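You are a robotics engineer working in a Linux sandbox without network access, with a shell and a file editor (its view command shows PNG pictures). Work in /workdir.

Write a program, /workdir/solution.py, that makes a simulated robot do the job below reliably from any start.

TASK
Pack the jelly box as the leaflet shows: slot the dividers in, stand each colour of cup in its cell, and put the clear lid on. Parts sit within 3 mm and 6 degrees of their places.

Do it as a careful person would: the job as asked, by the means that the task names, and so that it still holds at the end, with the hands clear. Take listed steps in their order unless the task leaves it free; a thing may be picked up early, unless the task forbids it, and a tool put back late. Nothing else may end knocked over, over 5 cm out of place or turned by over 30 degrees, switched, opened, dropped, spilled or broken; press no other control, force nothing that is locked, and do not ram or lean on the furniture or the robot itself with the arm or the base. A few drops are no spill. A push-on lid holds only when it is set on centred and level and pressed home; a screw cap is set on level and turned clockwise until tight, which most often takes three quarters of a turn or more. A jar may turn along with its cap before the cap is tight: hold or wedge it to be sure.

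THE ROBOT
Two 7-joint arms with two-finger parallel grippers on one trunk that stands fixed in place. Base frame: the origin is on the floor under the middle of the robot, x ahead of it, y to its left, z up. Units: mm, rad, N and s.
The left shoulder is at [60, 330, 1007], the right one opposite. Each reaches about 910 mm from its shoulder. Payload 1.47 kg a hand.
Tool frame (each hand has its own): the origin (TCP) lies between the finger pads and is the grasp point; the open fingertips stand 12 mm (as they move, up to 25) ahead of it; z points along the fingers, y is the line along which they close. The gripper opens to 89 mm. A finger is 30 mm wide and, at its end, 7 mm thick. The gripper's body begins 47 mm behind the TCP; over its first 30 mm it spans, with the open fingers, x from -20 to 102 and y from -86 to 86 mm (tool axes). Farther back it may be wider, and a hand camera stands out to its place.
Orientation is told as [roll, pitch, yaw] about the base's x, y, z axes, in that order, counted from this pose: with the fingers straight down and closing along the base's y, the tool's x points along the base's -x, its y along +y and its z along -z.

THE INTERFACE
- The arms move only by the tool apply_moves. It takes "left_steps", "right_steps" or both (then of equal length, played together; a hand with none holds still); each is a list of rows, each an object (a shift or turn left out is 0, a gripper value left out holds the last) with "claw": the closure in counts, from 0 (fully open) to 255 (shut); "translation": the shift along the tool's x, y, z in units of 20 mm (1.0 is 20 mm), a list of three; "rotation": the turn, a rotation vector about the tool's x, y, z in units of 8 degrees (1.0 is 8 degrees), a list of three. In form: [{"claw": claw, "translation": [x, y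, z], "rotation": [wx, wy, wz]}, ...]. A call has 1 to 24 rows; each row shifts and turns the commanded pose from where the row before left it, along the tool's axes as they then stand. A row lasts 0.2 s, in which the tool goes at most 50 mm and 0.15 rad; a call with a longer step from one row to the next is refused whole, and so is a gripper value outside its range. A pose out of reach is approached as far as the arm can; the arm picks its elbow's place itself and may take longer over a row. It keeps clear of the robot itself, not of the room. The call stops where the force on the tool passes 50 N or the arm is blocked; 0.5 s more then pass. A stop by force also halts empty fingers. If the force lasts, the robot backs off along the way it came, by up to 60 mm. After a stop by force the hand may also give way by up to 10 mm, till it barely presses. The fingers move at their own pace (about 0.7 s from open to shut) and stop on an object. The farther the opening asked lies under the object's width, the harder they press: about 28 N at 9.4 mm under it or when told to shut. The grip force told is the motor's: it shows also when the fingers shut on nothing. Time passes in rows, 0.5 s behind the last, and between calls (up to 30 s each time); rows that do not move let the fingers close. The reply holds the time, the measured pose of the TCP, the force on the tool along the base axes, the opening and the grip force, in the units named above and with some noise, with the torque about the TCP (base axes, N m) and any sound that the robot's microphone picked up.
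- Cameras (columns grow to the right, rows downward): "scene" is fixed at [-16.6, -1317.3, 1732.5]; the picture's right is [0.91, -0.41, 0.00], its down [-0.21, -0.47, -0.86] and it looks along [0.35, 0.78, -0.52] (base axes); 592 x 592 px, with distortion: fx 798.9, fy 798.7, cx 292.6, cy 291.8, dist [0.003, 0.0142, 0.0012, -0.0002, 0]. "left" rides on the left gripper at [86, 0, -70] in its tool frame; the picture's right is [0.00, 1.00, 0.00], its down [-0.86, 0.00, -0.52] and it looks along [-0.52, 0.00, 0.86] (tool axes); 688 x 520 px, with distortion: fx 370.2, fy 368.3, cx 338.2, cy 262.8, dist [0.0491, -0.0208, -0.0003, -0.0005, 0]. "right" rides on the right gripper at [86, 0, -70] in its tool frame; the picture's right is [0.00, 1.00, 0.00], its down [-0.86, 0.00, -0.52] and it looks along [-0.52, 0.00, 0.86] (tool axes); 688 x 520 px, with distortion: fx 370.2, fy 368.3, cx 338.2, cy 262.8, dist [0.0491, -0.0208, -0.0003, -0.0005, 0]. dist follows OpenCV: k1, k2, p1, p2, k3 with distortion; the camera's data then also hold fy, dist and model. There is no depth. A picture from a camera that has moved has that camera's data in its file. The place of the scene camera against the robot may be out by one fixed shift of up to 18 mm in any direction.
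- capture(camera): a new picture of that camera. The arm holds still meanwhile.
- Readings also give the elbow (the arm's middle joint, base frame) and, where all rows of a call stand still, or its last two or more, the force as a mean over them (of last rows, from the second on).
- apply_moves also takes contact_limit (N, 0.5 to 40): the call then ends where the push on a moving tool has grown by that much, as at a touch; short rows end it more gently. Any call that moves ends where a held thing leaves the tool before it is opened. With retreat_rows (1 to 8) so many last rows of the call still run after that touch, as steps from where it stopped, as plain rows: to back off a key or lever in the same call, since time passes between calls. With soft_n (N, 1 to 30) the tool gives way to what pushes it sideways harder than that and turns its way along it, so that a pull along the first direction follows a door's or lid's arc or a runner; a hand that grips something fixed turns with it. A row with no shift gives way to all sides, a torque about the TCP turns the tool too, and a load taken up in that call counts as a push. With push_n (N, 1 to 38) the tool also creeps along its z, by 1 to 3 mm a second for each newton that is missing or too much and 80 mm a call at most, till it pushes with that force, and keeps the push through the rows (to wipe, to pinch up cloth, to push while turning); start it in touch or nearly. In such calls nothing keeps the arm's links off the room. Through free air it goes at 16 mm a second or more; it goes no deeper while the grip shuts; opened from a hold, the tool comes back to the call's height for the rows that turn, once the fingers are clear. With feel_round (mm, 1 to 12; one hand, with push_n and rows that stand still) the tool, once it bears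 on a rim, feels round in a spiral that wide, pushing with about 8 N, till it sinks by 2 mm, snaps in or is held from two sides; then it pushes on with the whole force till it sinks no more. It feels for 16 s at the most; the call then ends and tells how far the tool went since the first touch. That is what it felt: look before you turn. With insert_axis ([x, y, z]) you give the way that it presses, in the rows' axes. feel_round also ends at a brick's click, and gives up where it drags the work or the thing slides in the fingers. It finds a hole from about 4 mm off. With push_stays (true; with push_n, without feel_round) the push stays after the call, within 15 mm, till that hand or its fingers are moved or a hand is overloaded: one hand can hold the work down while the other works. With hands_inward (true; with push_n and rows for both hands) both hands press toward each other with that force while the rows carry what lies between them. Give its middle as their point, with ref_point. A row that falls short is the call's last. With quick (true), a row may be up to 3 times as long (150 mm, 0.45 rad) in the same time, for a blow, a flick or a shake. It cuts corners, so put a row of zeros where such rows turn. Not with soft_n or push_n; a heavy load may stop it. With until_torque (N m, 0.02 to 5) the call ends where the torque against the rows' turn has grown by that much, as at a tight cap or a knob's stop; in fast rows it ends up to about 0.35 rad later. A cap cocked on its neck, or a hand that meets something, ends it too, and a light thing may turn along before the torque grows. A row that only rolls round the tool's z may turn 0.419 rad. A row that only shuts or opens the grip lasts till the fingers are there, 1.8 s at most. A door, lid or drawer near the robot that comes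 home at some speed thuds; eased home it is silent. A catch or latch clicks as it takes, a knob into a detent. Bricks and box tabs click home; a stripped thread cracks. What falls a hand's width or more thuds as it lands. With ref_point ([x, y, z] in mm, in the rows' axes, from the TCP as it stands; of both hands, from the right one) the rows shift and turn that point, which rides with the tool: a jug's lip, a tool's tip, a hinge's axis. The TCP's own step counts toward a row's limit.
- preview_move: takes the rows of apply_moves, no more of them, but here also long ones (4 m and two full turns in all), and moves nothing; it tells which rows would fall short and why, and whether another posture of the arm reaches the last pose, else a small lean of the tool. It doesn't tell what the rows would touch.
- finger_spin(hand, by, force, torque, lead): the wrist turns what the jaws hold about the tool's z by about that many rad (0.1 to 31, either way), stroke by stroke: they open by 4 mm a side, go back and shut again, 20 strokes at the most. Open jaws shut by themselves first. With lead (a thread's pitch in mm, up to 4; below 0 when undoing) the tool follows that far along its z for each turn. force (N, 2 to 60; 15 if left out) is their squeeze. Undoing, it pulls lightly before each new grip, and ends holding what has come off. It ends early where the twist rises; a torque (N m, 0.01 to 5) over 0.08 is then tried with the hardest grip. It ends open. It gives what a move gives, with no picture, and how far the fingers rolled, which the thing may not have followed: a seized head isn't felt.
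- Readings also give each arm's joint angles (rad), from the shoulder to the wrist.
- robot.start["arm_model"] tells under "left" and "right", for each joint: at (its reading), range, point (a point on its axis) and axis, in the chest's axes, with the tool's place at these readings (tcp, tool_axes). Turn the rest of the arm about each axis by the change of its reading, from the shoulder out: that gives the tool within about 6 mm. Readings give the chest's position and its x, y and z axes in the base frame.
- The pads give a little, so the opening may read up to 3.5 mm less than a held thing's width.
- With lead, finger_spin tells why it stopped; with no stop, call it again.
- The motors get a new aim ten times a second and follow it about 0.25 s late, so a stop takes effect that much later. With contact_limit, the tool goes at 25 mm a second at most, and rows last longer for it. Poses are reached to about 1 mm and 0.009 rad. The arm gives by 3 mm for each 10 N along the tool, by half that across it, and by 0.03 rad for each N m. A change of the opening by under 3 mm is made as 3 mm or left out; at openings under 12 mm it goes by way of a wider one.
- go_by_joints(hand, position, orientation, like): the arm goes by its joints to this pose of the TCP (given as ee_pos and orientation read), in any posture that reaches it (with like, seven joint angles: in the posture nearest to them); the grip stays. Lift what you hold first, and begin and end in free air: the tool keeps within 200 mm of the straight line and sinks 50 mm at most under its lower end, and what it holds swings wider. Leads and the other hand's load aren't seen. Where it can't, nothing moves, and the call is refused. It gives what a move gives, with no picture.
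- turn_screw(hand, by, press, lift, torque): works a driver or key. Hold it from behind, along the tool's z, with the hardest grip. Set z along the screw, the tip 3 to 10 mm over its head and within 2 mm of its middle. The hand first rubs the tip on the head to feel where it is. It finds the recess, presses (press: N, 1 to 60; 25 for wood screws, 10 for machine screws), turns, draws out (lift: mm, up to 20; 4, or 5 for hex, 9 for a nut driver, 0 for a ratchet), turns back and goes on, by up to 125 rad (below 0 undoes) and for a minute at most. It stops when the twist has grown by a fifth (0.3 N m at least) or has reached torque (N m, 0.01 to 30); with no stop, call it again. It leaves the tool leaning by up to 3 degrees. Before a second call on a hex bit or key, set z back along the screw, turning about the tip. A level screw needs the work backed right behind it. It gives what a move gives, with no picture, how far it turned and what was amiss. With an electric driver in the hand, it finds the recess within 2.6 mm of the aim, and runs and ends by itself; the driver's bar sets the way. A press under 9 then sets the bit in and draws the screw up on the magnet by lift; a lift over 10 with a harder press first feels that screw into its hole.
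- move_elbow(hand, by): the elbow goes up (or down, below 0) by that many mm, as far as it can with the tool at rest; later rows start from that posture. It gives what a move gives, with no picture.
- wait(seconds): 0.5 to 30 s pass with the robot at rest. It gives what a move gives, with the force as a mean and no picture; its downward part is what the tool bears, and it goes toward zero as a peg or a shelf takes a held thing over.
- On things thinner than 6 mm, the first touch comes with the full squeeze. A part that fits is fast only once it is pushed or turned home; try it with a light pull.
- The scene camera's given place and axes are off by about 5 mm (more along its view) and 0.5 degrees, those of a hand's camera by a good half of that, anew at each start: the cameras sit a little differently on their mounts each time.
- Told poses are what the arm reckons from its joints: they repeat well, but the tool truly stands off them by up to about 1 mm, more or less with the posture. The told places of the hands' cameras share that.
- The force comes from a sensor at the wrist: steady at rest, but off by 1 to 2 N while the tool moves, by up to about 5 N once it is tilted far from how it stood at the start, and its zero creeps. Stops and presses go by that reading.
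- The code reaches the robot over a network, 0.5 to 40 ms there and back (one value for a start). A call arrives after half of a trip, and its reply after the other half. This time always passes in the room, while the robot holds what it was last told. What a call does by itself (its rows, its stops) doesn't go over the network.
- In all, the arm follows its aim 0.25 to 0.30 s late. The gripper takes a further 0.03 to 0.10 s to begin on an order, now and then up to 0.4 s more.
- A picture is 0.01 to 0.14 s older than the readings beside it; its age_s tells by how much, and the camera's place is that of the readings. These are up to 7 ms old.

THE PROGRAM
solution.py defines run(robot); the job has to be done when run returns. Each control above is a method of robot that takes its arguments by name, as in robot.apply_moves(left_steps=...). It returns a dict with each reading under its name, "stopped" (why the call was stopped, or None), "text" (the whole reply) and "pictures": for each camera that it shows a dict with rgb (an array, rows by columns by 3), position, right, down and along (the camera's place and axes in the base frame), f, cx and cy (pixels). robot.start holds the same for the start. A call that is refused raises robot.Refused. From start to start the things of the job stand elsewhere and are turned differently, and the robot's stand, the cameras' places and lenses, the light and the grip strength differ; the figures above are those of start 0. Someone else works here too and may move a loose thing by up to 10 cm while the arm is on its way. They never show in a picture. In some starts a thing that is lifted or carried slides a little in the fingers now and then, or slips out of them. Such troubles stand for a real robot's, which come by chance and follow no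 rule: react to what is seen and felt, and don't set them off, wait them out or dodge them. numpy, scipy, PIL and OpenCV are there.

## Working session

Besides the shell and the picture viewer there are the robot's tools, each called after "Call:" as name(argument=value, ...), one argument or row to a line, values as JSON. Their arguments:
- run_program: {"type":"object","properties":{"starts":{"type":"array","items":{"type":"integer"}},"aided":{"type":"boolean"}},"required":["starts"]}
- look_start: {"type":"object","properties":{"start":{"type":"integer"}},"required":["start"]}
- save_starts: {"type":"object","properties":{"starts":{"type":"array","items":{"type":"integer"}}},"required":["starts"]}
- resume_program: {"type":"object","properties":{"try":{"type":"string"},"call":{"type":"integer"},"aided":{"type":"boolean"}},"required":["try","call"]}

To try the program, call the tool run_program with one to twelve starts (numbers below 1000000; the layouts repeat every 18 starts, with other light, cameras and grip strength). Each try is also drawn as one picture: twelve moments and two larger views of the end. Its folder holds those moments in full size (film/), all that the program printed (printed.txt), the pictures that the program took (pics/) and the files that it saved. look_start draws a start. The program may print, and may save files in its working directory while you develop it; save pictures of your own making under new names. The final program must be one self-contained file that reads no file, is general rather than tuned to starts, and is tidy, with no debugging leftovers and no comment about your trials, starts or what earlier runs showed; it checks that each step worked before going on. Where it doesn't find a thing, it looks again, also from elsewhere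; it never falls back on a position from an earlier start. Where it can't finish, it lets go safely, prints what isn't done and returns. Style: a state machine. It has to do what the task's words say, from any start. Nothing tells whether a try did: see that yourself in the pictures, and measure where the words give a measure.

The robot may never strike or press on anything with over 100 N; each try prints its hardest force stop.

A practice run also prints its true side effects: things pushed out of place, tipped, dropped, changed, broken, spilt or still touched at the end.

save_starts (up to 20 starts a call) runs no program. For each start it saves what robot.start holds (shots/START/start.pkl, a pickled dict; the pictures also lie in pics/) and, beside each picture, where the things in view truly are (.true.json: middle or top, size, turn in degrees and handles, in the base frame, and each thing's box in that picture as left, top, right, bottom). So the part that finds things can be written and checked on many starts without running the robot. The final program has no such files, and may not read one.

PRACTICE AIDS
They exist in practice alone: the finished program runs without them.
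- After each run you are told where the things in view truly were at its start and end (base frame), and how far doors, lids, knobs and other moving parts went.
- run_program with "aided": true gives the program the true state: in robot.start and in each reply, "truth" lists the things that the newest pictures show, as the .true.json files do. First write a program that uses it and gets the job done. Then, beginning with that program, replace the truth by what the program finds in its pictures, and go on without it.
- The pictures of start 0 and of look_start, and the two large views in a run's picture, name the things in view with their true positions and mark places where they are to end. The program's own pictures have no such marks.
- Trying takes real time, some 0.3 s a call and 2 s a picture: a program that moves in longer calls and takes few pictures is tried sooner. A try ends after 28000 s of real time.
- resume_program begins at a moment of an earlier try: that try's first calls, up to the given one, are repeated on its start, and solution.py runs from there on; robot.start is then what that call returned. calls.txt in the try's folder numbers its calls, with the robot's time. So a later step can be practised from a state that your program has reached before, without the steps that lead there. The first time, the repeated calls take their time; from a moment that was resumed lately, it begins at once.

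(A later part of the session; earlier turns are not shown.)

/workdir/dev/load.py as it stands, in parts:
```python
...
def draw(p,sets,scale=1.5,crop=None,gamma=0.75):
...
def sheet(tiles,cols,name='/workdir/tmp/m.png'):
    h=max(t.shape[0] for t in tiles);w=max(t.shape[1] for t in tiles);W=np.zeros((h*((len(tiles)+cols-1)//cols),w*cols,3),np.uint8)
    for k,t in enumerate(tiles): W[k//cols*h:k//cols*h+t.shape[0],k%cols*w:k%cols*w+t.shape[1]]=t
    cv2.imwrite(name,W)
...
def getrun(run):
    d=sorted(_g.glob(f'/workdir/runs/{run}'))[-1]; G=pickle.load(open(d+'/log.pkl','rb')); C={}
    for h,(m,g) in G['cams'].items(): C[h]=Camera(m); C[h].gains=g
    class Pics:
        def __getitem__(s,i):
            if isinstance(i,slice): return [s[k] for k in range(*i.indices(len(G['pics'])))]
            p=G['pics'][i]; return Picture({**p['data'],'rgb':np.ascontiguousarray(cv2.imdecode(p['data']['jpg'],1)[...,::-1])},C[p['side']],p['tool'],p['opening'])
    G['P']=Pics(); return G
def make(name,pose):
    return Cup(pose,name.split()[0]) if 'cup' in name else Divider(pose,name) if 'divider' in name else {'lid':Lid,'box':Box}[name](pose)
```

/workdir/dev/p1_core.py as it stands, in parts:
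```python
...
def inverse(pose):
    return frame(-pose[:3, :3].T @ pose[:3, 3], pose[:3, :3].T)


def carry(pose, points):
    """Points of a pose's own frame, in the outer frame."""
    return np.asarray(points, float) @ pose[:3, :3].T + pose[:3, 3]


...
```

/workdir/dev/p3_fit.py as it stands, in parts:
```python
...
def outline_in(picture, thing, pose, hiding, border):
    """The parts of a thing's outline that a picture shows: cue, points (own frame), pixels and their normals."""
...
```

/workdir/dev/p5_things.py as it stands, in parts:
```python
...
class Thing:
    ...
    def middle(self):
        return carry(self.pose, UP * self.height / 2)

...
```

```bash
cd /workdir && cat dev/p9_job.py dev/trace.py dev/load.py dev/build.py
```

```text
# ---------------------------------------------------------------- the job

STEPS = ((0,), (1, 2, 3), (4, 5, 6, 7), (8, 9, 10, 11), (12,))
MOUTH = 37.0
NUDGES = ((0, 0), (0, 0), (1.3, 0), (-1.3, 0), (0, 1.5), (0, -1.5), (2.6, 0), (-2.6, 0))
# yaw from the direction of the reach, and where the box's middle is to lie in the tool's frame
CALIBRATION_VIEWS = ((40, (30, 0, 250)), (40, (0, 70, 170)), (40, (0, -70, 170)), (130, (0, 0, 165)),
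                     (220, (0, 0, 165)), (310, (0, 0, 165)), (310, (0, 0, 130)))


def tool_yaw(pose):
    return np.arctan2(-pose[0, 1], pose[1, 1])


class Job:
    """The state machine: each state is a method that returns the next state, or None at the end."""

    def __init__(self, robot):
        self.robot = robot
        self.arms = [Arm(robot, "right"), Arm(robot, "left")]
        self.room = Room(self.arms, min(arm.pose[2, 3] for arm in self.arms) - 40)
        self.pairs, self.surveys, self.calibrated = [], 0, False
        self.seated, self.contents_checked = {}, False
        self.move, self.place, self.origin, self.views, self.target = None, None, None, [], None
        self.tries, self.carries, self.complaints = 0, 0, []

    def run(self):
        state = self.survey
        while state is not None:
            try:
                trace('state', self, state)  # DEV
                state = state()
            except (Setback, self.robot.Refused) as setback:
                print("setback:", setback)
                self.complaints.append(str(setback))
                hopeless = len(self.complaints) > 12 or self.complaints[-4:] == [str(setback)] * 4
                state = self.give_up if hopeless else self.recover

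    # ---- helpers

    def park(self, arm):
        if not arm.parked:
            travel(self.room, arm, arm.linkage.solve(arm.parking)[0][0])
            arm.parked = True

    def take_over(self, arm):
        """Makes room for an arm by parking the other."""
        for other in self.arms:
            if other is not arm:
                self.park(other)
        self.arm = arm

    def look_at(self, target, **wishes):
        joints = viewpoint(self.room, self.arm, target, **wishes)
        if joints is None:
            raise Setback(f"the {self.arm.side} hand finds no place to look from")
        travel(self.room, self.arm, joints)
        return self.arm.look()

    def look_twice(self, thing, yaw):
        """Pictures of a thing from two sides, the first one across the yaw."""
        first = self.look_at(thing.middle(), yaw=yaw + np.pi / 2, period=np.pi, ignored=(thing,))
        return [first, self.look_at(thing.middle(), yaw=tool_yaw(first.tool) + np.pi / 2, period=np.pi, ignored=(thing,))]

    def put_box(self, pose):
        """Notes the box's pose; what is seated in it goes along."""
        box = self.room.box
        if pose[:3, 0] @ box.pose[:3, 0] < 0:
            pose = pose @ flat(0, 0, 0, np.pi)
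        for thing in self.seated.values():
            thing.pose = pose @ inverse(box.pose) @ thing.pose
        box.pose = pose

    def loose(self):
        return [thing for thing in self.room.things if thing not in self.seated.values()]

    def goal_of(self, index):
        return self.room.box.pose @ self.room.box.places()[index][1]

    def goals(self):
        return self.move.goals if self.place is None else [(0, self.goal_of(self.place))]

    def is_seated(self, thing, index, within):
        off = inverse(self.goal_of(index)) @ thing.pose
        shift = carry(off, UP * thing.height / 2) - UP * thing.height / 2
        turned = 0 if isinstance(thing, Cup) else abs(wrap(yaw_of(off), np.pi))
        say('seat', thing.name, shift.round(1), np.degrees([turned, thing.tilt()]).round(1))  # DEV
        return np.hypot(*shift[:2]) < within and shift[2] < 3 and max(turned, thing.tilt()) < np.radians(4)

    # ---- states: getting to know the table

    def survey(self):
        """Each hand takes pairs of pictures over its half of the table; a repeat looks from other places."""
        self.pairs, (dx, dy, dz) = [], ((0, 0, 0), (50, 70, 0), (-20, -70, 40))[self.surveys % 3]
        self.surveys += 1
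        for arm in sorted(self.arms, key=lambda arm: arm is not self.arm):
            self.take_over(arm)
            arm.set_opening(0)
            inner, outer = (-20, -270) if arm.outward < 0 else (180, 450)
            for x, y, lean in ((370, inner, 0), (560, inner, 0), (510, inner, -25),
                               (510, outer, -25), (560, outer, 0), (370, outer, 0)):
                yaws = np.radians([0, 20, -20, 40, -40])
                poses = [frame((x + dx, y + dy - 25, 1120 + dz), pointing(yaw, np.radians(lean))) for yaw in yaws]
                cost, joints = rate(self.room, arm, poses, arm.opening)
                if np.isfinite(cost).any():
                    travel(self.room, arm, joints[np.argmin(cost + 30 * np.abs(yaws))])
                    first = arm.look()
                    arm.glide(arm.pose @ frame((0, 50, 0)), 30)
                    self.pairs.append((first, arm.look()))
        return self.recognise if self.calibrated else self.find_table

    def survey_points(self):
        return agreed_points([DepthMap(*pair) for pair in self.pairs])

    def find_table(self):
        points = self.survey_points()
        level = table_level(points) + Board.height / 2
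        fit = find_box(sum(self.pairs, ()), level)
        say('table', level, fit.pose[:3, 3], fit.share)  # DEV
        if fit.share < 0.15:
            raise Setback("the box is not to be seen")
        self.room.box = Box(fit.pose)
        self.room.floor, self.room.clutter = level - Board.height, Clutter(points, level, [self.room.box])
        return self.calibrate_cameras

    def calibrate_cameras(self):
        """Each hand looks at the box from all sides; the nearer one also feels how high its floor lies."""
        box = self.room.box
        nearer, farther = sorted(self.arms, key=lambda arm: np.linalg.norm(arm.linkage.shoulder - box.pose[:3, 3]))
        for arm in (nearer, farther):
            self.take_over(arm)
            reach = box.pose[:3, 3] - arm.linkage.shoulder
            pictures = [self.look_at(box.pose[:3, 3], spot=spot, yaw=np.arctan2(reach[1], reach[0]) + np.radians(yaw))
                        for yaw, spot in CALIBRATION_VIEWS]
            if arm is nearer:
                box.pose = calibrate(pictures, box, 10)
                box.pose[2, 3] = self.feel_floor() - FLOOR
            box.pose = calibrate(pictures, box, 0)
        self.room.floor, self.calibrated = box.pose[2, 3] - Board.height, True
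        return self.recognise

    def feel_floor(self):
        """The height at which the shut fingers touch the box's floor."""
        arm, start = self.arm, carry(self.room.box.pose, UP * (FLOOR + 14))
        leans, yaws = np.radians(np.meshgrid([0, 12, -12, 24, -24], np.arange(0, 360, 15))).reshape(2, -1)
        poses = [frame(start, pointing(yaw, lean)) @ frame(-UP * tip_reach(0)) for yaw, lean in zip(yaws, leans)]
        cost, joints = rate(self.room, arm, poses, 0, HOVER)
        best = np.argmin(cost + 100 * np.abs(leans))
        if np.isinf(cost[best]):
            raise Setback("the box is out of reach")
        travel(self.room, arm, joints[best])
        touched = arm.glide(poses[best], 4, contact_limit=3) and not arm.glide(shifted(poses[best], -UP * 22), 1, contact_limit=2)
        height = carry(arm.pose, hand_skin(0)[0])[:, 2].min() + 0.3 * max(arm.force[2], 0)
        say('touch', touched, height, arm.force)  # DEV
        arm.rise(HOVER + 14)
        if not touched:
            raise Setback("the box's floor is not where it seemed to be")
        return height

    def recognise(self):
        room, pictures, seated = self.room, sum(self.pairs, ()), list(self.seated.values())
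        level = room.box.pose[2, 3]
        fit = find_box(pictures, level)
        if fit.share < 0.3:
            raise Setback("the box is not to be seen")
        self.put_box(fit.pose)
        room.board = find_board(pictures, level)
        room.things = (seated + find_dividers(pictures, room.board, room.box) + find_lid(pictures, level)
                       + find_cups(pictures, room.board, room.box, seated))
        room.clutter = Clutter(self.survey_points(), level, [room.box, *room.things])
        trace('world', self)  # DEV
        return self.choose

    # ---- states: one carry

    def choose(self):
        """Plans the next carry: into the box if that can be done, else to a place from which it can."""
        room, places = self.room, self.room.box.places()
        step = next((step for step in STEPS if any(index not in self.seated for index in step)), None)
        if step is None:
            return self.finish
        if step == STEPS[-1] and not self.contents_checked:
            return self.check_contents
        self.carries += 1
        if self.carries > 50:
            return self.give_up
        wanted = [index for index in step if index not in self.seated]
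        strays = [thing for thing in self.loose() if room.box.holds(thing.middle())]
        pool = strays or [thing for thing in self.loose() if any(places[index][0] == thing.name for index in wanted)]
        if strays:
            wanted.sort(key=lambda index: np.linalg.norm(self.goal_of(index)[:3, 3] - strays[0].pose[:3, 3]))
        for self.place in wanted:
            moves = [plan_move(room, self.arms, thing, [(0, self.goal_of(self.place))])
                     for thing in pool if thing.name == places[self.place][0]]
            if any(moves):
                self.move = min(filter(None, moves), key=lambda move: move.cost)
                return self.inspect
        self.place = None
        for stage in range(2):
            for thing in pool:
                self.move = plan_move(room, self.arms, thing, self.resting_places(thing, stage))
                if self.move:
                    return self.inspect
        names = ", ".join(places[index][0] for index in wanted)
        raise Setback(f"no way to get hold of: {names}" if pool else f"not found: {names}")

    def resting_places(self, thing, stage):
        """Goals on the board: upright at first; a cup that can't be stood up at once is laid down handily."""
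        level = self.room.board.top()
        if not isinstance(thing, Cup):
            return []
        if stage == 0:
            return [(cost, flat(x, y, level)) for cost, x, y in free_spots(self.room, self.arms, thing, 24)]
        return [(cost, Cup.lying(x, y, level, heading)) for cost, x, y in free_spots(self.room, self.arms, thing, 36)
                for heading in np.radians(np.arange(0, 360, 30))]

    def measure(self, thing, pictures):
        """Corrects a thing's pose from close pictures, the last of which must still show it there."""
        fit = thing.refit(pictures, self.room.covers(thing))
        trace('fit', self, thing, fit)  # DEV
        if fit.share < 0.3 or fit.hits[-1] < 0.2 * fit.seen[-1]:
            raise Setback(f"the {thing.name} is not where it was")
        thing.pose = fit.pose

    def inspect(self):
        """Measures the thing from near by and plans again with what that shows."""
        thing = self.move.thing
        self.take_over(self.move.arm)
        self.arm.set_opening(self.move.grip.wide)
        self.views = self.look_twice(thing, yaw_of(thing.pose) if not isinstance(thing, Cup) or thing.tilt() > 0.3
                                     else tool_yaw(self.arm.pose) + np.pi / 2)
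        self.measure(thing, self.views)
        self.move = plan_move(self.room, [self.arm], thing, self.goals())
        return self.grasp if self.move else self.choose

    def grasp(self):
        arm, thing, grip = self.arm, self.move.thing, self.move.grip
        _, _, pose, above = best_pose(self.room, arm, thing, [(0, thing.pose)], grip.pose, grip.wide)
        travel(self.room, arm, above)
        self.measure(thing, self.views + [arm.look()])
        pose = min(tool_poses(thing, thing.pose, grip.pose), key=lambda option: gap_between(option, pose)[1])
        arm.settle(shifted(pose, UP * 32))
        arm.glide(pose, 3, contact_limit=4)
        if gap_between(arm.pose, pose)[0] < 2.5:
            arm.set_opening(grip.tight)
            if arm.squeeze < 7 and grip.tight:
                arm.set_opening(grip.tight - 3)
        say('grip', thing.name, arm.side, 'cost', round(grip.cost), round(self.move.cost), (inverse(pose) @ arm.pose)[:3, 3], arm.opening, arm.squeeze, arm.stopped or '')  # DEV
        if not self.holds():
            arm.set_opening(grip.wide)
            arm.rise(HOVER)
            raise Setback(f"the fingers missed the {thing.name}")
        arm.load, arm.load_pose = thing, inverse(grip.pose)
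        self.origin, self.tries = pose @ arm.load_pose, 0
        arm.rise(20, 4)
        arm.rise(HOVER - 20)
        return self.carry

    def holds(self):
        width = self.move.grip.width
        return self.arm.squeeze > 3 and max(width - 5.5, 1.0) < self.arm.opening < width + 4

    def check_load(self):
        """Looks whether the load is still held and how it sits in the fingers. Gives the picture."""
        arm = self.arm
        picture = arm.look()
        thing = arm.carried()
        if not self.holds():
            arm.load = None
            self.room.things.remove(thing)
            raise Setback(f"the {thing.name} has slipped out of the fingers")
        fit = thing.refit_held(picture)
        trace('held', self, thing, fit)  # DEV
        if fit.share > 0.3:
            arm.load_pose = inverse(arm.pose) @ fit.pose
        return picture

    def check_box(self, picture):
        """Corrects the box's pose from a picture. Tells whether it was still there."""
        fit = self.room.box.refit([picture], self.room.covers(self.room.box))
        trace('fit', self, self.room.box, fit)  # DEV
        if fit.share > 0.35:
            self.put_box(fit.pose)
        return fit.share > 0.35

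    def carry(self):
        """Brings the load over its goal and looks at both."""
        arm, thing = self.arm, self.move.thing
        cost, _, self.target, above = best_pose(
            self.room, arm, thing, self.goals(), inverse(arm.load_pose), self.move.grip.loose, (thing,))
        if np.isinf(cost):
            raise Setback(f"the {thing.name} can't be set down as it is held")
        travel(self.room, arm, above)
        picture = self.check_load()
        if self.place is not None and not self.check_box(picture):
            return self.search_box
        return self.align

    def search_box(self):
        box = self.room.box
        pictures = [self.look_at(box.middle(), spot=(30, side * 60, 270)) for side in (-1, 1)]
        fit = find_box(pictures, box.pose[2, 3], box.pose[:2, 3] + [[-260], [260]], self.arm.carried().covers())
        if fit.share < 0.35 or self.tries > 2:
            raise Setback("the box is not where it was")
        self.put_box(fit.pose)
        self.tries += 1
        return self.carry

    def aim(self):
        """Brings the tool's pose at the goal up to date with what is known of the load and the box."""
        arm, thing, nudge = self.arm, self.move.thing, flat(*NUDGES[self.tries], 0)
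        options = [pose for _, goal in self.goals() for pose in tool_poses(thing, goal @ nudge, inverse(arm.load_pose))]
        self.target = min(options, key=lambda pose: np.dot(gap_between(pose, self.target), (1, 100)))
        if self.room.hand_room(arm, self.target[None], self.move.grip.loose, (thing,))[0] < -1:
            raise Setback(f"the {thing.name} can't be set down as it is held")
        arm.settle(shifted(self.target, UP * MOUTH))

    def align(self):
        """Holds the load just over its goal, looks once more and corrects."""
        self.aim()
        picture = self.check_load()
        if self.place is not None:
            self.check_box(picture)
        self.aim()
        return self.set_down

    def set_down(self):
        """Lowers the load till it bears; if it catches on the way, lifts it and tries again a little aside."""
        arm, thing = self.arm, self.move.thing
        arm.glide(shifted(self.target, UP * 5), 2, contact_limit=3)
        if not arm.stopped:
            arm.glide(shifted(self.target, -UP * 9), 1, contact_limit=2.5)
        short = arm.pose[2, 3] - self.target[2, 3]
        say('down', round(short, 1), (arm.pose[:2, 3] - self.target[:2, 3]), arm.force, arm.reply[arm.side + '_wrist_torque'], bool(arm.stopped))  # DEV
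        if short > 9 and self.holds():
            arm.rise(MOUTH + 5 - short, 5)
            self.tries += 1
            if self.tries == len(NUDGES):
                raise Setback(f"the {thing.name} doesn't go in")
            return self.align
        if self.place is not None and not isinstance(thing, Cup):
            arm.glide(shifted(arm.pose, -UP * (short + 3)), 1, contact_limit=6)
            say('press', round(arm.pose[2, 3] - self.target[2, 3], 1), arm.force)  # DEV
        return self.let_go

    def let_go(self):
        arm = self.arm
        arm.carried().pose = self.target @ arm.load_pose
        arm.set_opening(self.move.grip.loose)
        arm.load = None
        arm.rise(20, 5)
        arm.rise(HOVER - 20)
        return self.choose if self.place is None else self.verify

    def verify(self):
        """Looks whether the thing sits in its place. If not, it stays loose and is taken again."""
        thing = self.move.thing
        pictures = self.look_twice(thing, yaw_of(self.goal_of(self.place)))
        if not isinstance(thing, Lid) and not any([self.check_box(picture) for picture in pictures]):
            raise Setback("the box is not where it was")
        self.measure(thing, pictures)
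        if self.is_seated(thing, self.place, 2.0):
            self.seated[self.place] = thing
        return self.choose

    def check_contents(self):
        """Before the lid goes on, all that is in the box must still sit right."""
        box = self.room.box
        pictures = self.look_twice(box, yaw_of(box.pose))
        if not any([self.check_box(picture) for picture in pictures]):
            raise Setback("the box is not where it was")
        self.contents_checked = True
        return self.choose

    # ---- states: trouble and the end

    def recover(self):
        """Puts a load back where it came from; with empty hands, looks at the whole table afresh."""
        self.contents_checked = False
        if self.arm.load is None:
            return self.survey
        self.move.goals, self.place, self.tries = [(0, self.origin)], None, 0
        return self.carry

    def give_up(self):
        try:
            if self.arm.load is not None:
                self.arm.glide(shifted(self.arm.pose, -UP * 300), 3, contact_limit=3)
                self.arm.set_opening(self.move.grip.loose)
                self.arm.load = None
                self.arm.rise(HOVER)
            for arm in self.arms:
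                self.park(arm)
        except (Setback, self.robot.Refused) as setback:
            print("setback:", setback)
        print("Not done:", ", ".join(name for index, (name, _) in enumerate(Box.places()) if index not in self.seated))

    def finish(self):
        for arm in self.arms:
            self.park(arm)
        print("The box is packed and the lid is on.")


def run(robot):
    Job(robot).run()


import pickle, time, traceback
np.set_printoptions(precision=1, suppress=True, linewidth=200)
LOG = dict(pics=[], lines=[], truth=None, events=[], t=0)
def say(*a):
    LOG['lines'].append(f"{LOG['t']:.0f} " + ' '.join(f'{x:.2f}' if isinstance(x, (float, np.floating)) else str(x) for x in a))
def true_of(thing, pose):
    n = thing.name.replace(' cup', ' jelly cup').replace('box', 'box base')
    c = [t for t in LOG['truth'] or [] if n in t['name']]
    if not c: return ''
    m = carry(pose, UP * {'lid': 39, 'box': 15}.get(thing.name, thing.height / 2))
    t = min(c, key=lambda t: np.linalg.norm(m - t['centre']))
    tilt = np.degrees(np.arccos(np.clip(pose[2, 2], -1, 1)))
    return f"err{m - t['centre']} tilt {tilt:.0f}/{t['tilt']}" + ('' if 'cup' in n else f" yaw{wrap(np.degrees(yaw_of(pose)) - t['yaw'], 180):.1f}")
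def trace(kind, who, *a):
    if kind == 'read': LOG['t'] = who.reply.get('t', 0)
    if kind == 'look':
        LOG['truth'] = a[0].get('truth'); d = dict(a[0]['pictures'][who.side]); rgb = d.pop('rgb')
        d['jpg'] = cv2.imencode('.jpg', np.asarray(rgb)[..., 2::-1], [cv2.IMWRITE_JPEG_QUALITY, 96, cv2.IMWRITE_JPEG_SAMPLING_FACTOR, cv2.IMWRITE_JPEG_SAMPLING_FACTOR_444])[1]
        LOG['pics'].append(dict(side=who.side, data=d, tool=who.pose, opening=who.opening, truth=LOG['truth'], state=LOG.get('state'), mount=who.camera.mount, joints=who.joints))
    if kind == 'state':
        LOG['state'] = a[0].__name__; LOG['job'] = who; say('==', LOG['state'], f"p{len(LOG['pics'])} cpu{time.process_time():.0f}")
    if kind == 'world':
        say('world', ' '.join(f"{t.name[:3]}{true_of(t, t.pose)[3:].split(' tilt')[0] or t.middle()}" for t in who.room.things))
        LOG['events'].append(dict(kind='world', n=len(LOG['pics']), heights=who.room.clutter.heights.astype(np.float32), box=who.room.box.pose, board=who.room.board.pose, things=[(t.name, t.pose) for t in who.room.things]))
    if kind in ('fit', 'held'):
        thing, fit = a; d = inverse(thing.pose) @ fit.pose
        say(kind, thing.name, f"p{len(LOG['pics']) - 1}", fit.hits, fit.seen, 'moved', carry(d, UP * thing.height / 2) - UP * thing.height / 2, np.degrees(turn_vector(d[:3, :3])), true_of(thing, fit.pose))
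        LOG['events'].append(dict(kind=kind, n=len(LOG['pics']), k=len(fit.seen), name=thing.name, before=thing.pose, after=fit.pose, box=who.room.box.pose, things=[(t.name, t.pose) for t in who.room.things if t is not thing]))
_run = run
def run(robot):
    try: _run(robot)
    except Exception: print(traceback.format_exc()[-900:]); say(traceback.format_exc())
    finally:
        job = LOG.pop('job'); LOG['cams'] = {a.side: (a.camera.mount, a.camera.gains) for a in job.arms}; LOG['complaints'] = job.complaints
        LOG['start'] = {k: v for k, v in robot.start.items() if k != 'pictures'}
        open('log.txt', 'w').write('\n'.join(LOG['lines'])); pickle.dump(LOG, open('log.pkl', 'wb'))
import glob as _g
for _f in sorted(_g.glob('/workdir/dev/p[0-9]*.py'))+['/workdir/dev/exp_util.py','/workdir/dev/trace.py']: exec(compile(open(_f).read(),_f,'exec'))
def meanpose(M): return frame(np.mean([m[:3,3] for m in M],0),Rotation.from_matrix([m[:3,:3] for m in M]).mean().as_matrix())
def draw(p,sets,scale=1.5,crop=None,gamma=0.75):
    im=(255*(p.rgb[...,::-1]/255.)**gamma).astype(np.uint8); o=np.zeros(2)
    if crop: im=im[crop[1]:crop[3],crop[0]:crop[2]];o=np.array(crop[:2])
    im=cv2.resize(im,None,fx=scale,fy=scale,interpolation=cv2.INTER_CUBIC)
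    for P,c in sets:
        P=np.asarray(P); uv=p.project(P) if P.shape[-1]==3 else P
        for u in (uv-o+.5)*scale-.5:
            if abs(u).max()<1e4: cv2.circle(im,(int(round(u[0])),int(round(u[1]))),1 if scale>=1.5 else 0,c,-1)
    return im
def sheet(tiles,cols,name='/workdir/tmp/m.png'):
    h=max(t.shape[0] for t in tiles);w=max(t.shape[1] for t in tiles);W=np.zeros((h*((len(tiles)+cols-1)//cols),w*cols,3),np.uint8)
    for k,t in enumerate(tiles): W[k//cols*h:k//cols*h+t.shape[0],k%cols*w:k%cols*w+t.shape[1]]=t
    cv2.imwrite(name,W)
NOMINAL=frame((86,0,-70),np.array([[0,1,0],[-0.856,0,-0.517],[-0.517,0,0.856]]).T)
NOMINAL[:3,:3]=Rotation.from_matrix(NOMINAL[:3,:3]).as_matrix()
def loadrun(run):
    L=pickle.load(open(f'/workdir/runs/{run}/log.pkl','rb'))
    M={h:meanpose([inverse(l['told'])@Picture.told_pose(l['pic']) for l in L if l['hand']==h]) for h in set(l['hand'] for l in L)-{'scene'}}
    C={h:Camera(M[h]) for h in M}
    for l in L:
        if l['hand']!='scene': l['P']=Picture(l['pic'],C[l['hand']],l['told'],l['opening'])
    return L
def truth_of(s):
    import json
    seen={}
    for c in ('scene','left','right'):
        for t in json.load(open(f'/workdir/shots/{s%18}/pics/000_{c}.true.json'))['things']: seen[(t['name'],tuple(t['centre']))]=t
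    return list(seen.values())
VERBOSE=True

def getrun(run):
    d=sorted(_g.glob(f'/workdir/runs/{run}'))[-1]; G=pickle.load(open(d+'/log.pkl','rb')); C={}
    for h,(m,g) in G['cams'].items(): C[h]=Camera(m); C[h].gains=g
    class Pics:
        def __getitem__(s,i):
            if isinstance(i,slice): return [s[k] for k in range(*i.indices(len(G['pics'])))]
            p=G['pics'][i]; return Picture({**p['data'],'rgb':np.ascontiguousarray(cv2.imdecode(p['data']['jpg'],1)[...,::-1])},C[p['side']],p['tool'],p['opening'])
    G['P']=Pics(); return G
def make(name,pose):
    return Cup(pose,name.split()[0]) if 'cup' in name else Divider(pose,name) if 'divider' in name else {'lid':Lid,'box':Box}[name](pose)
import glob,sys
src=''.join(open(f).read() for f in sorted(glob.glob('/workdir/dev/p[0-9]*.py')))
if 'final' in sys.argv: src=''.join(l for l in src.splitlines(True) if '# DEV' not in l)
else: src+=open('/workdir/dev/trace.py').read()
compile(src,'solution.py','exec'); open('/workdir/solution.py','w').write(src); print(len(src.splitlines()),'lines')
```

```bash
cd /workdir && ls runs/007_start0 && grep -n -E "held|down|grip|press|seat" runs/007_start0/log.txt | cut -c1-200 | head -120
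```

```text
calls.txt
film
film.png
log.pkl
log.txt
pics
printed.txt
solution.py
22:208 grip long divider right cost 0 11 [-0.1  0.1  0.1] 2.30 25.00 
24:217 held long divider p41 [31] [38] moved [ 1.2 -0.1 -0.1] [ 0.   0.2 -0. ] err[ 0.7  2.3 -0.2] tilt 0/0 yaw-0.1
27:221 held long divider p42 [34] [36] moved [-0.4 -0.  -0.1] [0.  0.2 0. ] err[1.1 1.9 0.2] tilt 0/0 yaw-0.0
29:224 == set_down p43 cpu68
30:226 down 23.50 [0.1 0.5] [-0.5  0.4  1.6] [-0.23, -0.04, -0.03] True
32:232 held long divider p43 [33] [36] moved [-0.6 -0.  -0.1] [0.  0.2 0. ] err[ 1.2  0.7 -0.1] tilt 0/0 yaw-0.0
34:234 == set_down p44 cpu69
35:241 down -0.70 [-0.2  0.7] [0.1 0.  0.7] [-0.08, 0.02, 0.0] True
36:242 press -0.90 [0.2 0.4 3.2]
42:253 seat long divider [-0.2 -0.4  0.4] [0.1 0.4]
48:270 grip short divider right cost 10 29 [-0.5 -0.  -0.2] 2.30 24.90 
50:277 held short divider p49 [20] [36] moved [ 0.  -0.1 -0. ] [-0.   0.   0.1] err[ 0.8 -0.5  0.7] tilt 0/1 yaw0.3
53:281 held short divider p50 [35] [36] moved [ 0.1 -0.2 -0.1] [-0.   0.1 -0. ] err[ 0.3 -0.1 -0.7] tilt 0/0 yaw-0.5
55:284 == set_down p51 cpu70
56:286 down 21.90 [ 0.6 -0.1] [-0.3  0.1  0. ] [-0.01, -0.03, 0.01] True
58:292 held short divider p51 [33] [36] moved [-0.  -0.  -0.1] [-0.  0. -0.] err[ 0.7 -0.2  0.3] tilt 0/1 yaw0.0
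60:295 == set_down p52 cpu70
61:298 down 11.70 [ 0.2 -0. ] [-0.5  0.2  0. ] [-0.03, -0.06, 0.01] True
63:304 held short divider p52 [33] [36] moved [-0.  -0.  -0.1] [0. 0. 0.] err[ 0.8 -0.6 -0.7] tilt 0/1 yaw-0.6
65:307 == set_down p53 cpu71
66:313 down 0.10 [-0.6  0.4] [-0.2  0.4  0.3] [-0.07, 0.0, 0.02] True
67:314 press 0.10 [-1.3 -0.6  5. ]
73:325 seat short divider [-0.  -0.1  0. ] [0.4 0.4]
92:454 grip short divider right cost 0 13 [-1.1 -0.3  0.2] 2.30 24.50 
94:467 held short divider p80 [30] [36] moved [-1.5 -0.2 -0. ] [ 0.  0. -0.] err[ 3.8  0.1 -0.3] tilt 0/1 yaw-0.0
97:471 held short divider p81 [30] [36] moved [-0.  -0.1 -0. ] [ 0. -0.  0.] err[4.5 0.3 0.1] tilt 0/1 yaw-0.5
99:472 == set_down p82 cpu114
100:475 down 22.80 [0.8 0. ] [ 0.  -0.1  0.1] [0.01, -0.01, 0.01] True
102:480 held short divider p82 [30] [36] moved [-0.  -0.  -0.1] [-0.  0.  0.] err[ 4.4 -0.1 -0.5] tilt 0/1 yaw-0.4
104:481 == set_down p83 cpu114
105:483 down 23.30 [0.9 0. ] [0.1 0.1 0.3] [-0.01, 0.03, 0.01] True
107:488 held short divider p83 [31] [36] moved [-0.  -0.  -0.1] [0. 0. 0.] err[ 3.4  0.2 -0.4] tilt 0/1 yaw0.1
109:491 == set_down p84 cpu114
110:494 down 24.20 [-0.2 -0.2] [0.2 0.2 0.6] [-0.05, 0.09, 0.01] True
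112:499 held short divider p84 [32] [36] moved [-0.   0.  -0.1] [-0.  0.  0.] err[ 4.3 -0.3 -0.8] tilt 0/1 yaw0.2
114:502 == set_down p85 cpu114
115:504 down 22.50 [-0.2  0. ] [ 0.6  0.2 -0.1] [-0.01, 0.03, -0.01] True
117:510 held short divider p85 [32] [36] moved [ 0.  -0.  -0.1] [0. 0. 0.] err[ 4.  -0.4 -1.2] tilt 0/2 yaw0.1
119:513 == set_down p86 cpu114
120:515 down 24.00 [-0.5 -0. ] [0.6 0.7 0.8] [0.0, 0.12, 0.0] True
122:520 held short divider p86 [32] [36] moved [-0.2  0.  -0.1] [0. 0. 0.] err[ 4.   0.3 -0.9] tilt 0/2 yaw0.6
124:523 == set_down p87 cpu114
125:525 down 27.60 [ 0.1 -0.8] [-0.2  0.  -0.8] [0.0, -0.02, 0.0] True
127:530 held short divider p87 [31] [36] moved [-0.  -0.  -0.1] [0. 0. 0.] err[ 4.9  0.3 -1.5] tilt 0/1 yaw-0.5
129:533 == set_down p88 cpu114
130:536 down 23.80 [ 0.3 -0.2] [ 0.1 -0.2  0. ] [0.01, 0.05, 0.01] True
132:541 held short divider p88 [32] [36] moved [ 0.   0.  -0.1] [-0.  0.  0.] err[ 4.8  0.  -1. ] tilt 0/2 yaw-0.5
134:544 == set_down p89 cpu114
135:547 down 19.20 [-0.2  0.1] [ 0.  -0.3 -0.6] [0.09, -0.06, -0.01] True
138:554 held short divider p89 [36] [36] moved [ 0.  -0.  -0.1] [0.  0.1 0. ] err[ 1.  -4.5 -0.9] tilt 1/2 yaw0.1
140:558 held short divider p90 [36] [36] moved [ 0.   0.  -0.1] [-0.   0.1  0. ] err[ 0.8 -3.7 -1.2] tilt 0/2 yaw0.3
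158:714 grip short divider right cost 0 15 [-0.1 -0.5  0.3] 2.30 24.90 
160:722 held short divider p119 [23] [36] moved [-0.5 -0.1 -0. ] [0.  0.  0.1] err[ 0.3 -0.6  1. ] tilt 0/1 yaw-0.3
163:726 held short divider p120 [35] [36] moved [ 0.  -0.1 -0.1] [-0.   0.1 -0. ] err[ 0.4 -0.1  0.8] tilt 0/1 yaw-0.3
165:729 == set_down p121 cpu152
166:734 down 0.90 [-0.4  0.1] [-0.2  0.   0.1] [0.0, 0.02, -0.01] True
167:736 press 0.40 [0.6 0.1 0.2]
173:747 seat short divider [-0.1 -0.1  0.4] [0.6 0. ]
```

```bash
cd /workdir && wc -l runs/007_start0/calls.txt && grep -n -i "stop" runs/007_start0/calls.txt | cut -c1-330 | head -12; sed -n 74,96p runs/007_start0/log.txt | cut -c1-220; cat runs/007_start0/printed.txt | head -20
```

```text
1045 runs/007_start0/calls.txt
325 == choose p55 cpu71
325 == recover p55 cpu71
325 == survey p55 cpu71
396 == recognise p77 cpu72
396 sho 0.93 0.98
396 sho 0.90 0.44
396 sho 0.89 0.99
396 sho 0.77 0.69
396 pur [(0, 0.97), (0, 0.82)]
396 gre [(0, 1.0), (0, 0.92), (0, 0.0)]
396 ora [(0, 0.65), (0, 0.16), (0, 0.02)]
396 red [(0, 1.0), (0, 0.92), (84, 0.46)]
396 world lon[ 0.2 -0.4  0.7] sho[ 0.9 -0.1  0.4] sho[1.4 0.1 1.1] sho[1.3 0.2 1.1] sho[141.1 289.6  -1.1] lid[0.3 0.3 0.5] pur[ 1.  -1.   0.3] pur[ 2.  -1.   0.3] gre[1.  0.  0.3] gre[0.  1.  0.3] ora[0.  0.  0.3] red[-
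396 == choose p77 cpu111
396 == inspect p77 cpu112
445 fit short divider p78 [60 54] [60 54] moved [-0.3  0.8 -0.9] [ 0.  -0.3 -0. ] err[ 0.6 -0.1  0.2] tilt 0/0 yaw0.1
445 == grasp p79 cpu113
447 fit short divider p79 [54 54 54] [60 54 54] moved [ 0.1  0.  -0.1] [ 0.  -0.3 -0.1] err[0.5 0.  0.1] tilt 1/0 yaw0.0
454 grip short divider right cost 0 13 [-1.1 -0.3  0.2] 2.30 24.50 
457 == carry p80 cpu113
467 held short divider p80 [30] [36] moved [-1.5 -0.2 -0. ] [ 0.  0. -0.] err[ 3.8  0.1 -0.3] tilt 0/1 yaw-0.0
467 fit box p80 [232] [256] moved [ 0.1 -0.5 -0. ] [ 0.   0.  -0.1] err[ 1.3 -0.1  0.3] tilt 0/0 yaw0.1
467 == align p81 cpu113
setback: not found: short divider, short divider
setback: the short divider doesn't go in
setback: the right arm was stopped: stopped in row 1 (right hand): the held thing left the tool; the commanded pose is now the measured one
setback: the short divider has slipped out of the fingers
setback: not found: short divider
setback: not found: short divider
setback: no way to get hold of: short divider
setback: no way to get hold of: short divider
setback: no way to get hold of: short divider
setback: no way to get hold of: short divider
Not done: short divider, purple cup, green cup, orange cup, red cup, red cup, orange cup, green cup, purple cup, lid
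```

```bash
cd /workdir && cat > tmp/a1.py <<'E'
exec(open('/workdir/dev/load.py').read())
G=getrun('007_start0')
tiles=[]
for e in G['events']:
    if e['kind']=='held' and e['n']-1 in (42,50,81,120):
        p=G['P'][e['n']-1]; d=make(e['name'],e['after']); d.in_hand=True
        pts=np.vstack([px for _,_,px,_ in outline_in(p,d,d.pose,(),1)])
        tiles.append(draw(p,[(pts[::2],(0,0,255))],scale=1.3,crop=(150,0,530,520)))
sheet(tiles,4)
E
python3 tmp/a1.py
```

```text
(no output)
```

View /workdir/tmp/m.png

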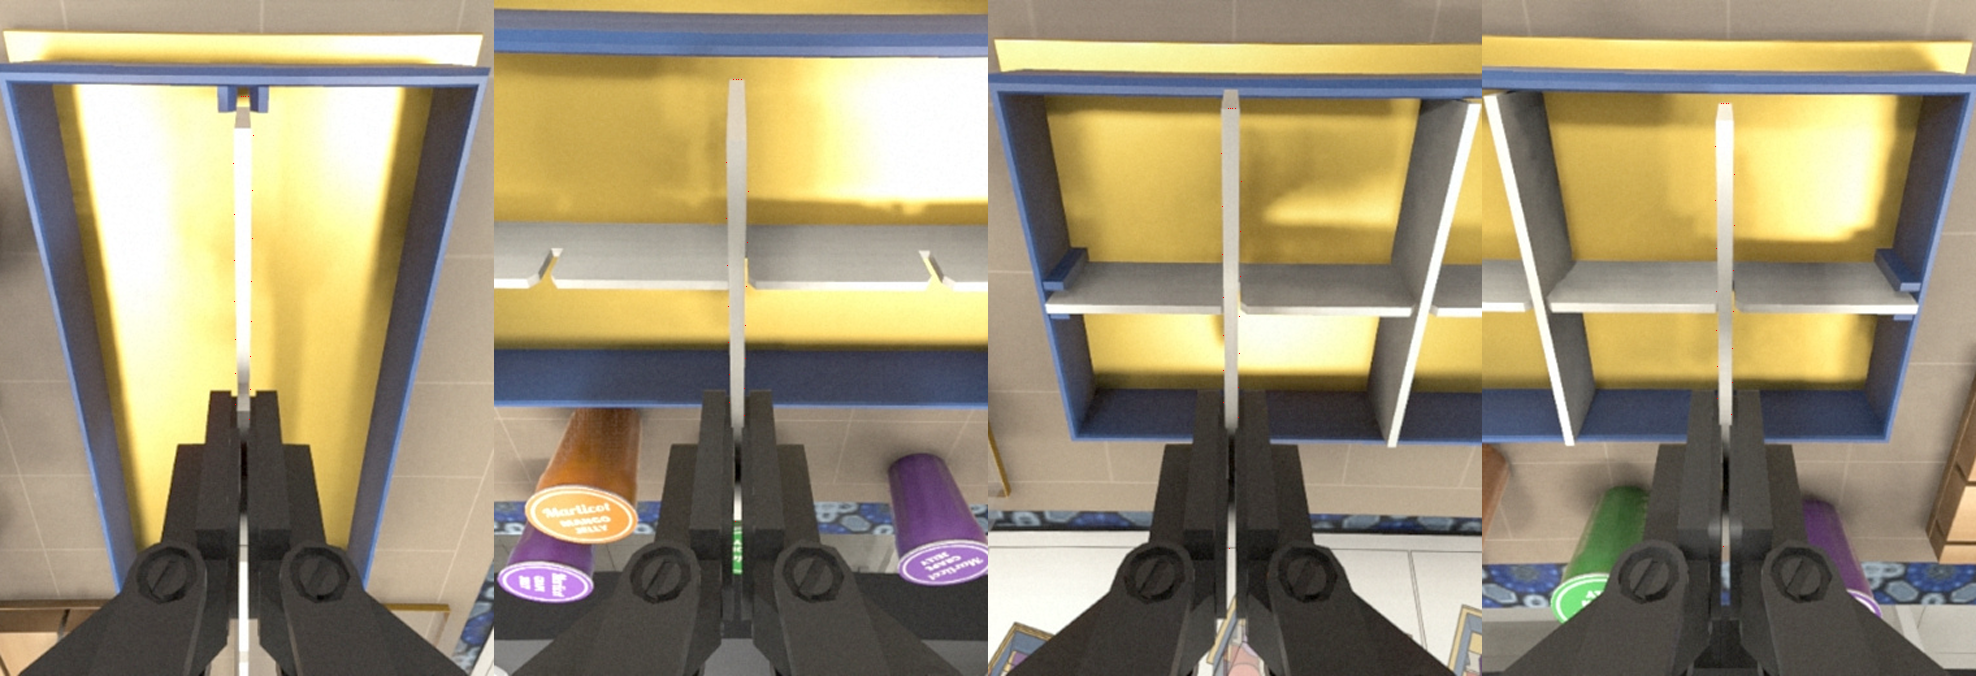

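```bash
cd /workdir && cat > tmp/a1.py <<'E'
exec(open('/workdir/dev/load.py').read())
G=getrun('007_start0')
tiles=[]
for e in G['events']:
    if e['kind']=='held' and e['n']-1 in (41,42,49,50,80,81,89,119,120):
        p=G['P'][e['n']-1]; d=make(e['name'],e['after']); d.in_hand=True
        pts=carry(e['before'],[[d.end,0,0],[d.end,0,30],[-d.end,0,0],[-d.end,0,30]])
        tiles.append(draw(p,[(pts,(0,0,255))],scale=4,crop=(310,30,370,150)))
        t=[t for t in G['pics'][e['n']-1]['truth'] if e['name'] in t['name']]
        t=min(t,key=lambda t:np.linalg.norm(t['centre']-d.middle()))
        print(e['n']-1, carry(inverse(p.tool),t['centre']), carry(inverse(p.tool),make(e['name'],e['before']).middle()))
sheet(tiles,9)
E
python3 tmp/a1.py; sed -n 190,215p runs/007_start0/calls.txt | cut -c1-250
```

```text
41 [-27.6  -0.5  25.3] [-26.5   0.   25.5]
42 [-27.6  -0.9  25.8] [-25.3   0.1  25.5]
49 [26.1 -0.4 24.3] [26.7 -0.  23.4]
50 [26.5  0.1 22.9] [26.8  0.1 23.4]
80 [26.8  0.1 25.3] [24.5  0.  25.5]
81 [27.5  0.  25.6] [23.   0.2 25.5]
89 [27.3 -0.7 25.3] [22.8  0.3 26. ]
119 [23.7 -0.5 26.4] [24.5  0.  25.5]
120 [23.6  0.1 26.3] [24.   0.1 25.5]
190 248.4 s go_by_joints
191 249.1 s apply_moves
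192 249.1 s capture
193 251.8 s go_by_joints
194 252.6 s apply_moves
195 252.6 s capture
196 254.0 s apply_moves
197 255.6 s go_by_joints
198 257.1 s go_by_joints
199 257.9 s apply_moves
200 257.9 s capture
201 260.5 s go_by_joints
202 261.3 s apply_moves
203 261.3 s capture
204 262.7 s go_by_joints
205 263.4 s apply_moves
206 263.4 s capture
207 264.4 s apply_moves
208 265.2 s apply_moves
209 265.9 s apply_moves
210 268.6 s apply_moves
211 269.8 s apply_moves
212 271.5 s apply_moves
213 272.9 s apply_moves
214 274.5 s go_by_joints
215 275.9 s go_by_joints
```

View /workdir/tmp/m.png

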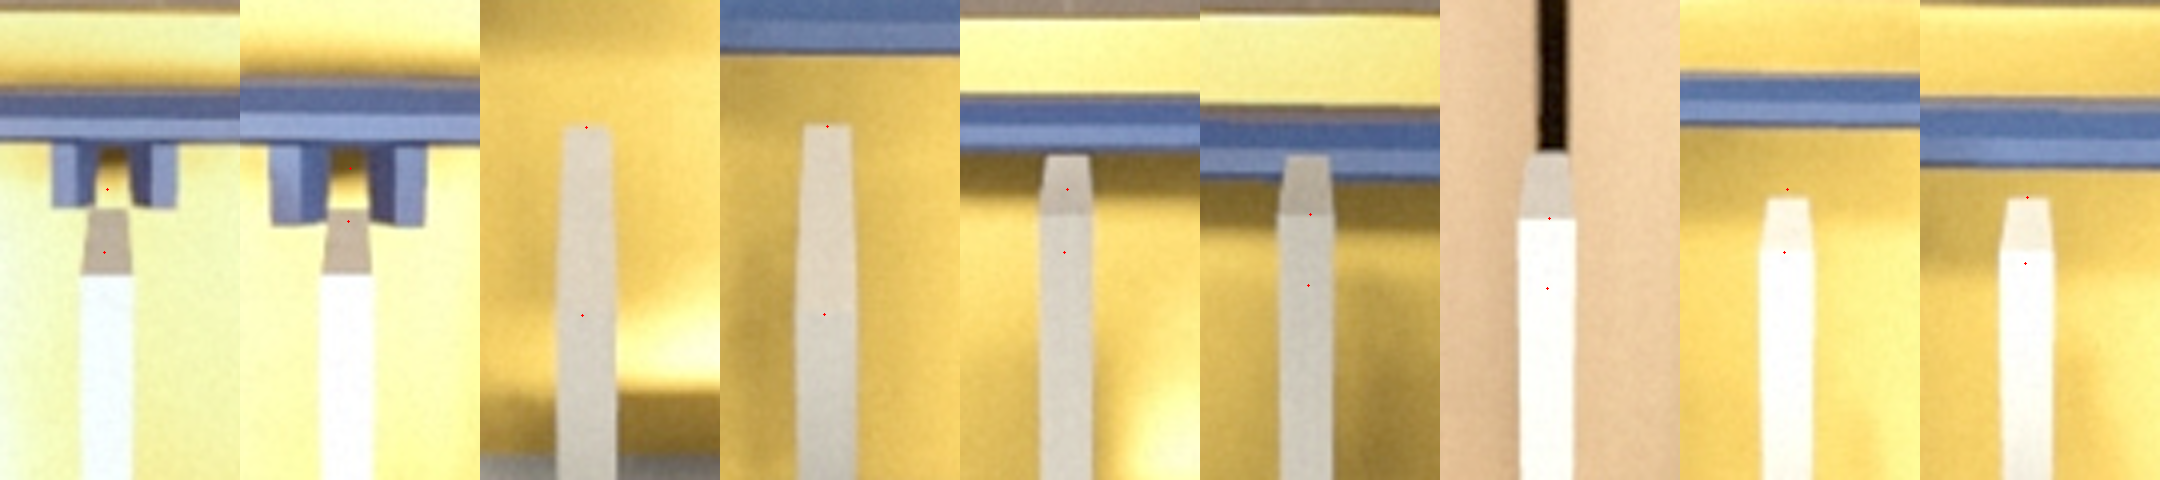

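```bash
cd /workdir && sed -n 134,157p runs/007_start0/log.txt | cut -c1-200; sed -n 174,200p runs/007_start0/log.txt | cut -c1-260; cat dev/exp_util.py | head -40
```

```text
544 == set_down p89 cpu114
547 down 19.20 [-0.2  0.1] [ 0.  -0.3 -0.6] [0.09, -0.06, -0.01] True
548 == recover p89 cpu114
548 == carry p89 cpu114
554 held short divider p89 [36] [36] moved [ 0.  -0.  -0.1] [0.  0.1 0. ] err[ 1.  -4.5 -0.9] tilt 1/2 yaw0.1
554 == align p90 cpu114
558 held short divider p90 [36] [36] moved [ 0.   0.  -0.1] [-0.   0.1  0. ] err[ 0.8 -3.7 -1.2] tilt 0/2 yaw0.3
561 == recover p91 cpu115
561 == carry p91 cpu115
562 == recover p92 cpu115
562 == survey p92 cpu115
654 == recognise p116 cpu116
654 sho 1.00 0.89
654 sho 0.71 0.57
654 pur [(0, 0.94), (0, 0.86)]
654 gre [(0, 0.93), (0, 0.89), (0, 0.0)]
654 ora [(0, 0.68), (0, 0.16), (0, 0.09)]
654 red [(0, 1.0), (0, 0.96), (84, 0.58)]
654 world lon[ 0.7 -0.5  0.7] sho[ 0.4 -0.2  0.4] sho[ 1.4 -0.1  0.3] lid[ 0.4  0.1 -0.2] pur[1.  2.  0.3] pur[ 2.  -1.   0.3] gre[1.  0.  0.3] gre[0.  1.  0.3] ora[0.  3.  0.3] red[-1.   1.   0.3] re
654 == choose p116 cpu152
654 == inspect p116 cpu152
701 fit short divider p117 [54 54] [60 54] moved [-0.1  1.3 -0.3] [-0.  -0.2 -0.1] err[ 0.1 -0.2 -0. ] tilt 0/0 yaw0.3
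701 == grasp p118 cpu152
707 fit short divider p118 [60 51 54] [60 54 54] moved [-0.4 -0.5  1.4] [-0.  -0.2 -0.1] err[ 0.6 -0.6  1.3] tilt 0/0 yaw0.2
747 == choose p123 cpu153
747 == recover p123 cpu153
747 == survey p123 cpu153
817 == recognise p147 cpu154
817 sho 0.78 0.42
817 sho 0.75 0.40
817 sho 0.73 0.50
817 sho 0.73 0.43
817 pur [(0, 0.93), (0, 0.84)]
817 gre [(0, 0.96), (0, 0.92), (84, 0.0)]
817 ora [(0, 0.7), (0, 0.19), (0, 0.06)]
817 red [(0, 0.96), (0, 0.95), (84, 0.54)]
817 world lon[ 1.  -0.5  0.7] sho[ 0.7 -0.1  0.4] sho[ 0.2 -0.6  0.8] lid[0.3 0.3 0.4] pur[2.  2.  0.3] pur[1.  2.  0.3] gre[1.  0.  0.3] gre[0.  1.  0.3] ora[0.  0.  0.3] red[-1.   1.   0.3] red[-1.   1.   0.3]
817 == choose p147 cpu181
817 == recover p147 cpu181
817 == survey p147 cpu181
926 == recognise p169 cpu182
926 sho 0.78 0.68
926 sho 0.76 0.44
926 sho 0.76 0.45
926 sho 0.76 0.39
926 pur [(0, 0.97), (0, 0.94)]
926 gre [(0, 1.0), (0, 0.92), (0, 0.0)]
926 ora [(0, 0.65), (0, 0.15), (0, 0.02)]
926 red [(0, 1.0), (0, 0.89), (84, 0.49)]
926 world lon[ 0.9 -0.2  0.7] sho[0.6 0.1 0.4] sho[ 0.2 -0.4  0.8] sho[142.8 290.7  -0.9] lid[0.2 0.7 0.7] pur[1.  2.  0.3] pur[2.  2.  0.3] gre[1.  0.  0.3] gre[0.  1.  0.3] ora[0.  0.  0.3] red[-1.   1.   0.3] red[-1.   1.   0.3]
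926 == choose p169 cpu204
import pickle
np.set_printoptions(precision=3,suppress=True,linewidth=200)
def told(r,h): return frame(r[h+'_ee_pos'],Rotation.from_euler('xyz',r[h+'_orientation']).as_matrix()@TOOL_DOWN)
class X:
    def __init__(s,robot):
        s.r=robot;s.last=dict(robot.start);st=robot.start
        s.k={h:Linkage(st['arm_model'][h],frame((0,0,1007))) for h in ('left','right')}
        s.cmd={h:told(st,h) for h in s.k}; s.log=[]
    def go(s,h,T):
        q,ok=s.k[h].solve(T)
        if not ok[0]: print('no ik',T[:3,3]); return False
        try: s.last=s.r.go_by_joints(hand=h,position=T[:3,3].tolist(),orientation=Rotation.from_matrix(T[:3,:3]@TOOL_DOWN).as_euler('xyz').tolist(),like=q[0].tolist())
        except s.r.Refused as e: print('refused',e); return False
        s.cmd[h]=T; s.rep(h,'go'); return True
    def rep(s,h,w):
        M=told(s.last,h);T=s.cmd[h]
        print(w,h,T[:3,3],'err',M[:3,3]-T[:3,3],turn_vector(M[:3,:3]@T[:3,:3].T),'F',s.last[h+'_ft_force'],'o',s.last[h+'_opening'],s.last[h+'_finger_force'],'t',s.last['t'],s.last['stopped'] or '')
    def move(s,h,T,step=40,claw=None,hold=0,**kw):
        A=s.cmd[h];w=turn_vector(A[:3,:3].T@T[:3,:3]);d=T[:3,3]-A[:3,3]
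        n=max(1,int(np.ceil(max(np.linalg.norm(d)/step,np.linalg.norm(w)/0.12))))
        rows=[{'translation':((A[:3,:3]@turn(w*i/n)).T@d/n/20).tolist(),'rotation':(np.degrees(w/n)/8).tolist()} for i in range(n)]+[{}]*hold
        if claw is not None: rows[0]={**rows[0],'claw':claw}
        s.cmd[h]=T
        for k in range(0,len(rows),24):
            s.last=s.r.apply_moves(**{h+'_steps':rows[k:k+24]},**kw)
            if s.last['stopped']: break
        s.rep(h,'mv')
        if s.last['stopped']: s.cmd[h]=told(s.last,h)
    def claw(s,h,c):
        s.last=s.r.apply_moves(**{h+'_steps':[{'claw':c}]}); s.rep(h,'claw%d'%c)
    def snap(s,h,name):
        r=s.r.capture(camera=h);p=r['pictures'][h]
        hh=h if h!='scene' else 'left'
        s.log.append(dict(name=name,hand=h,pic=p,told=told(s.last,hh),cmd=s.cmd[hh],opening=s.last[hh+'_opening'],truth=r.get('truth'),q=s.last[hh+'_joint angles'],last={k:v for k,v in s.last.items() if k!='pictures'}))
        s.log[-1]['start_truth']=s.r.start.get('truth'); pickle.dump(s.log,open('log.pkl','wb')); return r
    def thing(s,name):
        tr=s.r.start['truth']
        return [t for t in (tr['things'] if isinstance(tr,dict) else tr) if name in t['name']]
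```

```bash
cd /workdir && cat > tmp/a1.py <<'E'
exec(open('/workdir/dev/load.py').read())
G=getrun('007_start0')
for i in (88,89,90,91,92):
    p=G['pics'][i]; print(i,p['tool'][:3,3],p['opening'],[ (t['centre'],t['tilt'],t['yaw']) for t in p['truth'] if 'short' in t['name']])
sheet([draw(G['P'][i],[],scale=0.9) for i in (89,90,91)],3)
E
python3 tmp/a1.py; grep -n -E "^[0-9]+ 55[3-9]|^[0-9]+ 56[0-3]" runs/007_start0/calls.txt; ls runs/007_start0/film
```

```text
88 [650.8 -34.5 850.8] 2.3 [([625.0, 16.0, 788.0], 0, 0.0), ([538.0, -298.0, 789.0], 0, -90.0), ([623.0, -34.0, 826.0], 2, 180.0)]
89 [ 573.6 -260.7  879.9] 2.3 [([624.0, 16.0, 788.0], 0, 0.0), ([538.0, -298.0, 789.0], 0, -90.0), ([573.0, -233.0, 855.0], 2, 90.0)]
90 [ 572.5 -260.9  851.7] 2.3 [([624.0, 16.0, 788.0], 0, 0.0), ([538.0, -298.0, 789.0], 0, -90.0), ([572.0, -234.0, 827.0], 2, 90.0)]
91 [ 573.6 -261.3  879.7] 0.0 [([624.0, 16.0, 788.0], 0, 0.0), ([538.0, -298.0, 789.0], 0, -90.0), ([606.0, -233.0, 770.0], 90, 91.0)]
92 [ 349.9 -115.  1160.5] 0.0 [([624.0, 16.0, 788.0], 0, 0.0), ([538.0, -298.0, 789.0], 0, -90.0), ([606.0, -233.0, 770.0], 90, 91.0)]
467:467 554.3 s apply_moves
468:468 554.3 s capture
469:469 555.3 s apply_moves
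470:470 556.0 s apply_moves
471:471 556.8 s apply_moves
472:472 557.5 s apply_moves
473:473 558.2 s apply_moves
474:474 558.2 s capture
475:475 559.0 s apply_moves
476:476 559.8 s apply_moves
477:477 560.7 s apply_moves
478:478 561.6 s go_by_joints
479:479 562.3 s apply_moves
480:480 562.4 s capture
481:481 563.1 s apply_moves
00_0s.png
01_35s.png
02_68s.png
03_120s.png
04_198s.png
05_277s.png
06_385s.png
07_560s.png
08_804s.png
09_949s.png
10_1123s.png
11_1285s.png
```

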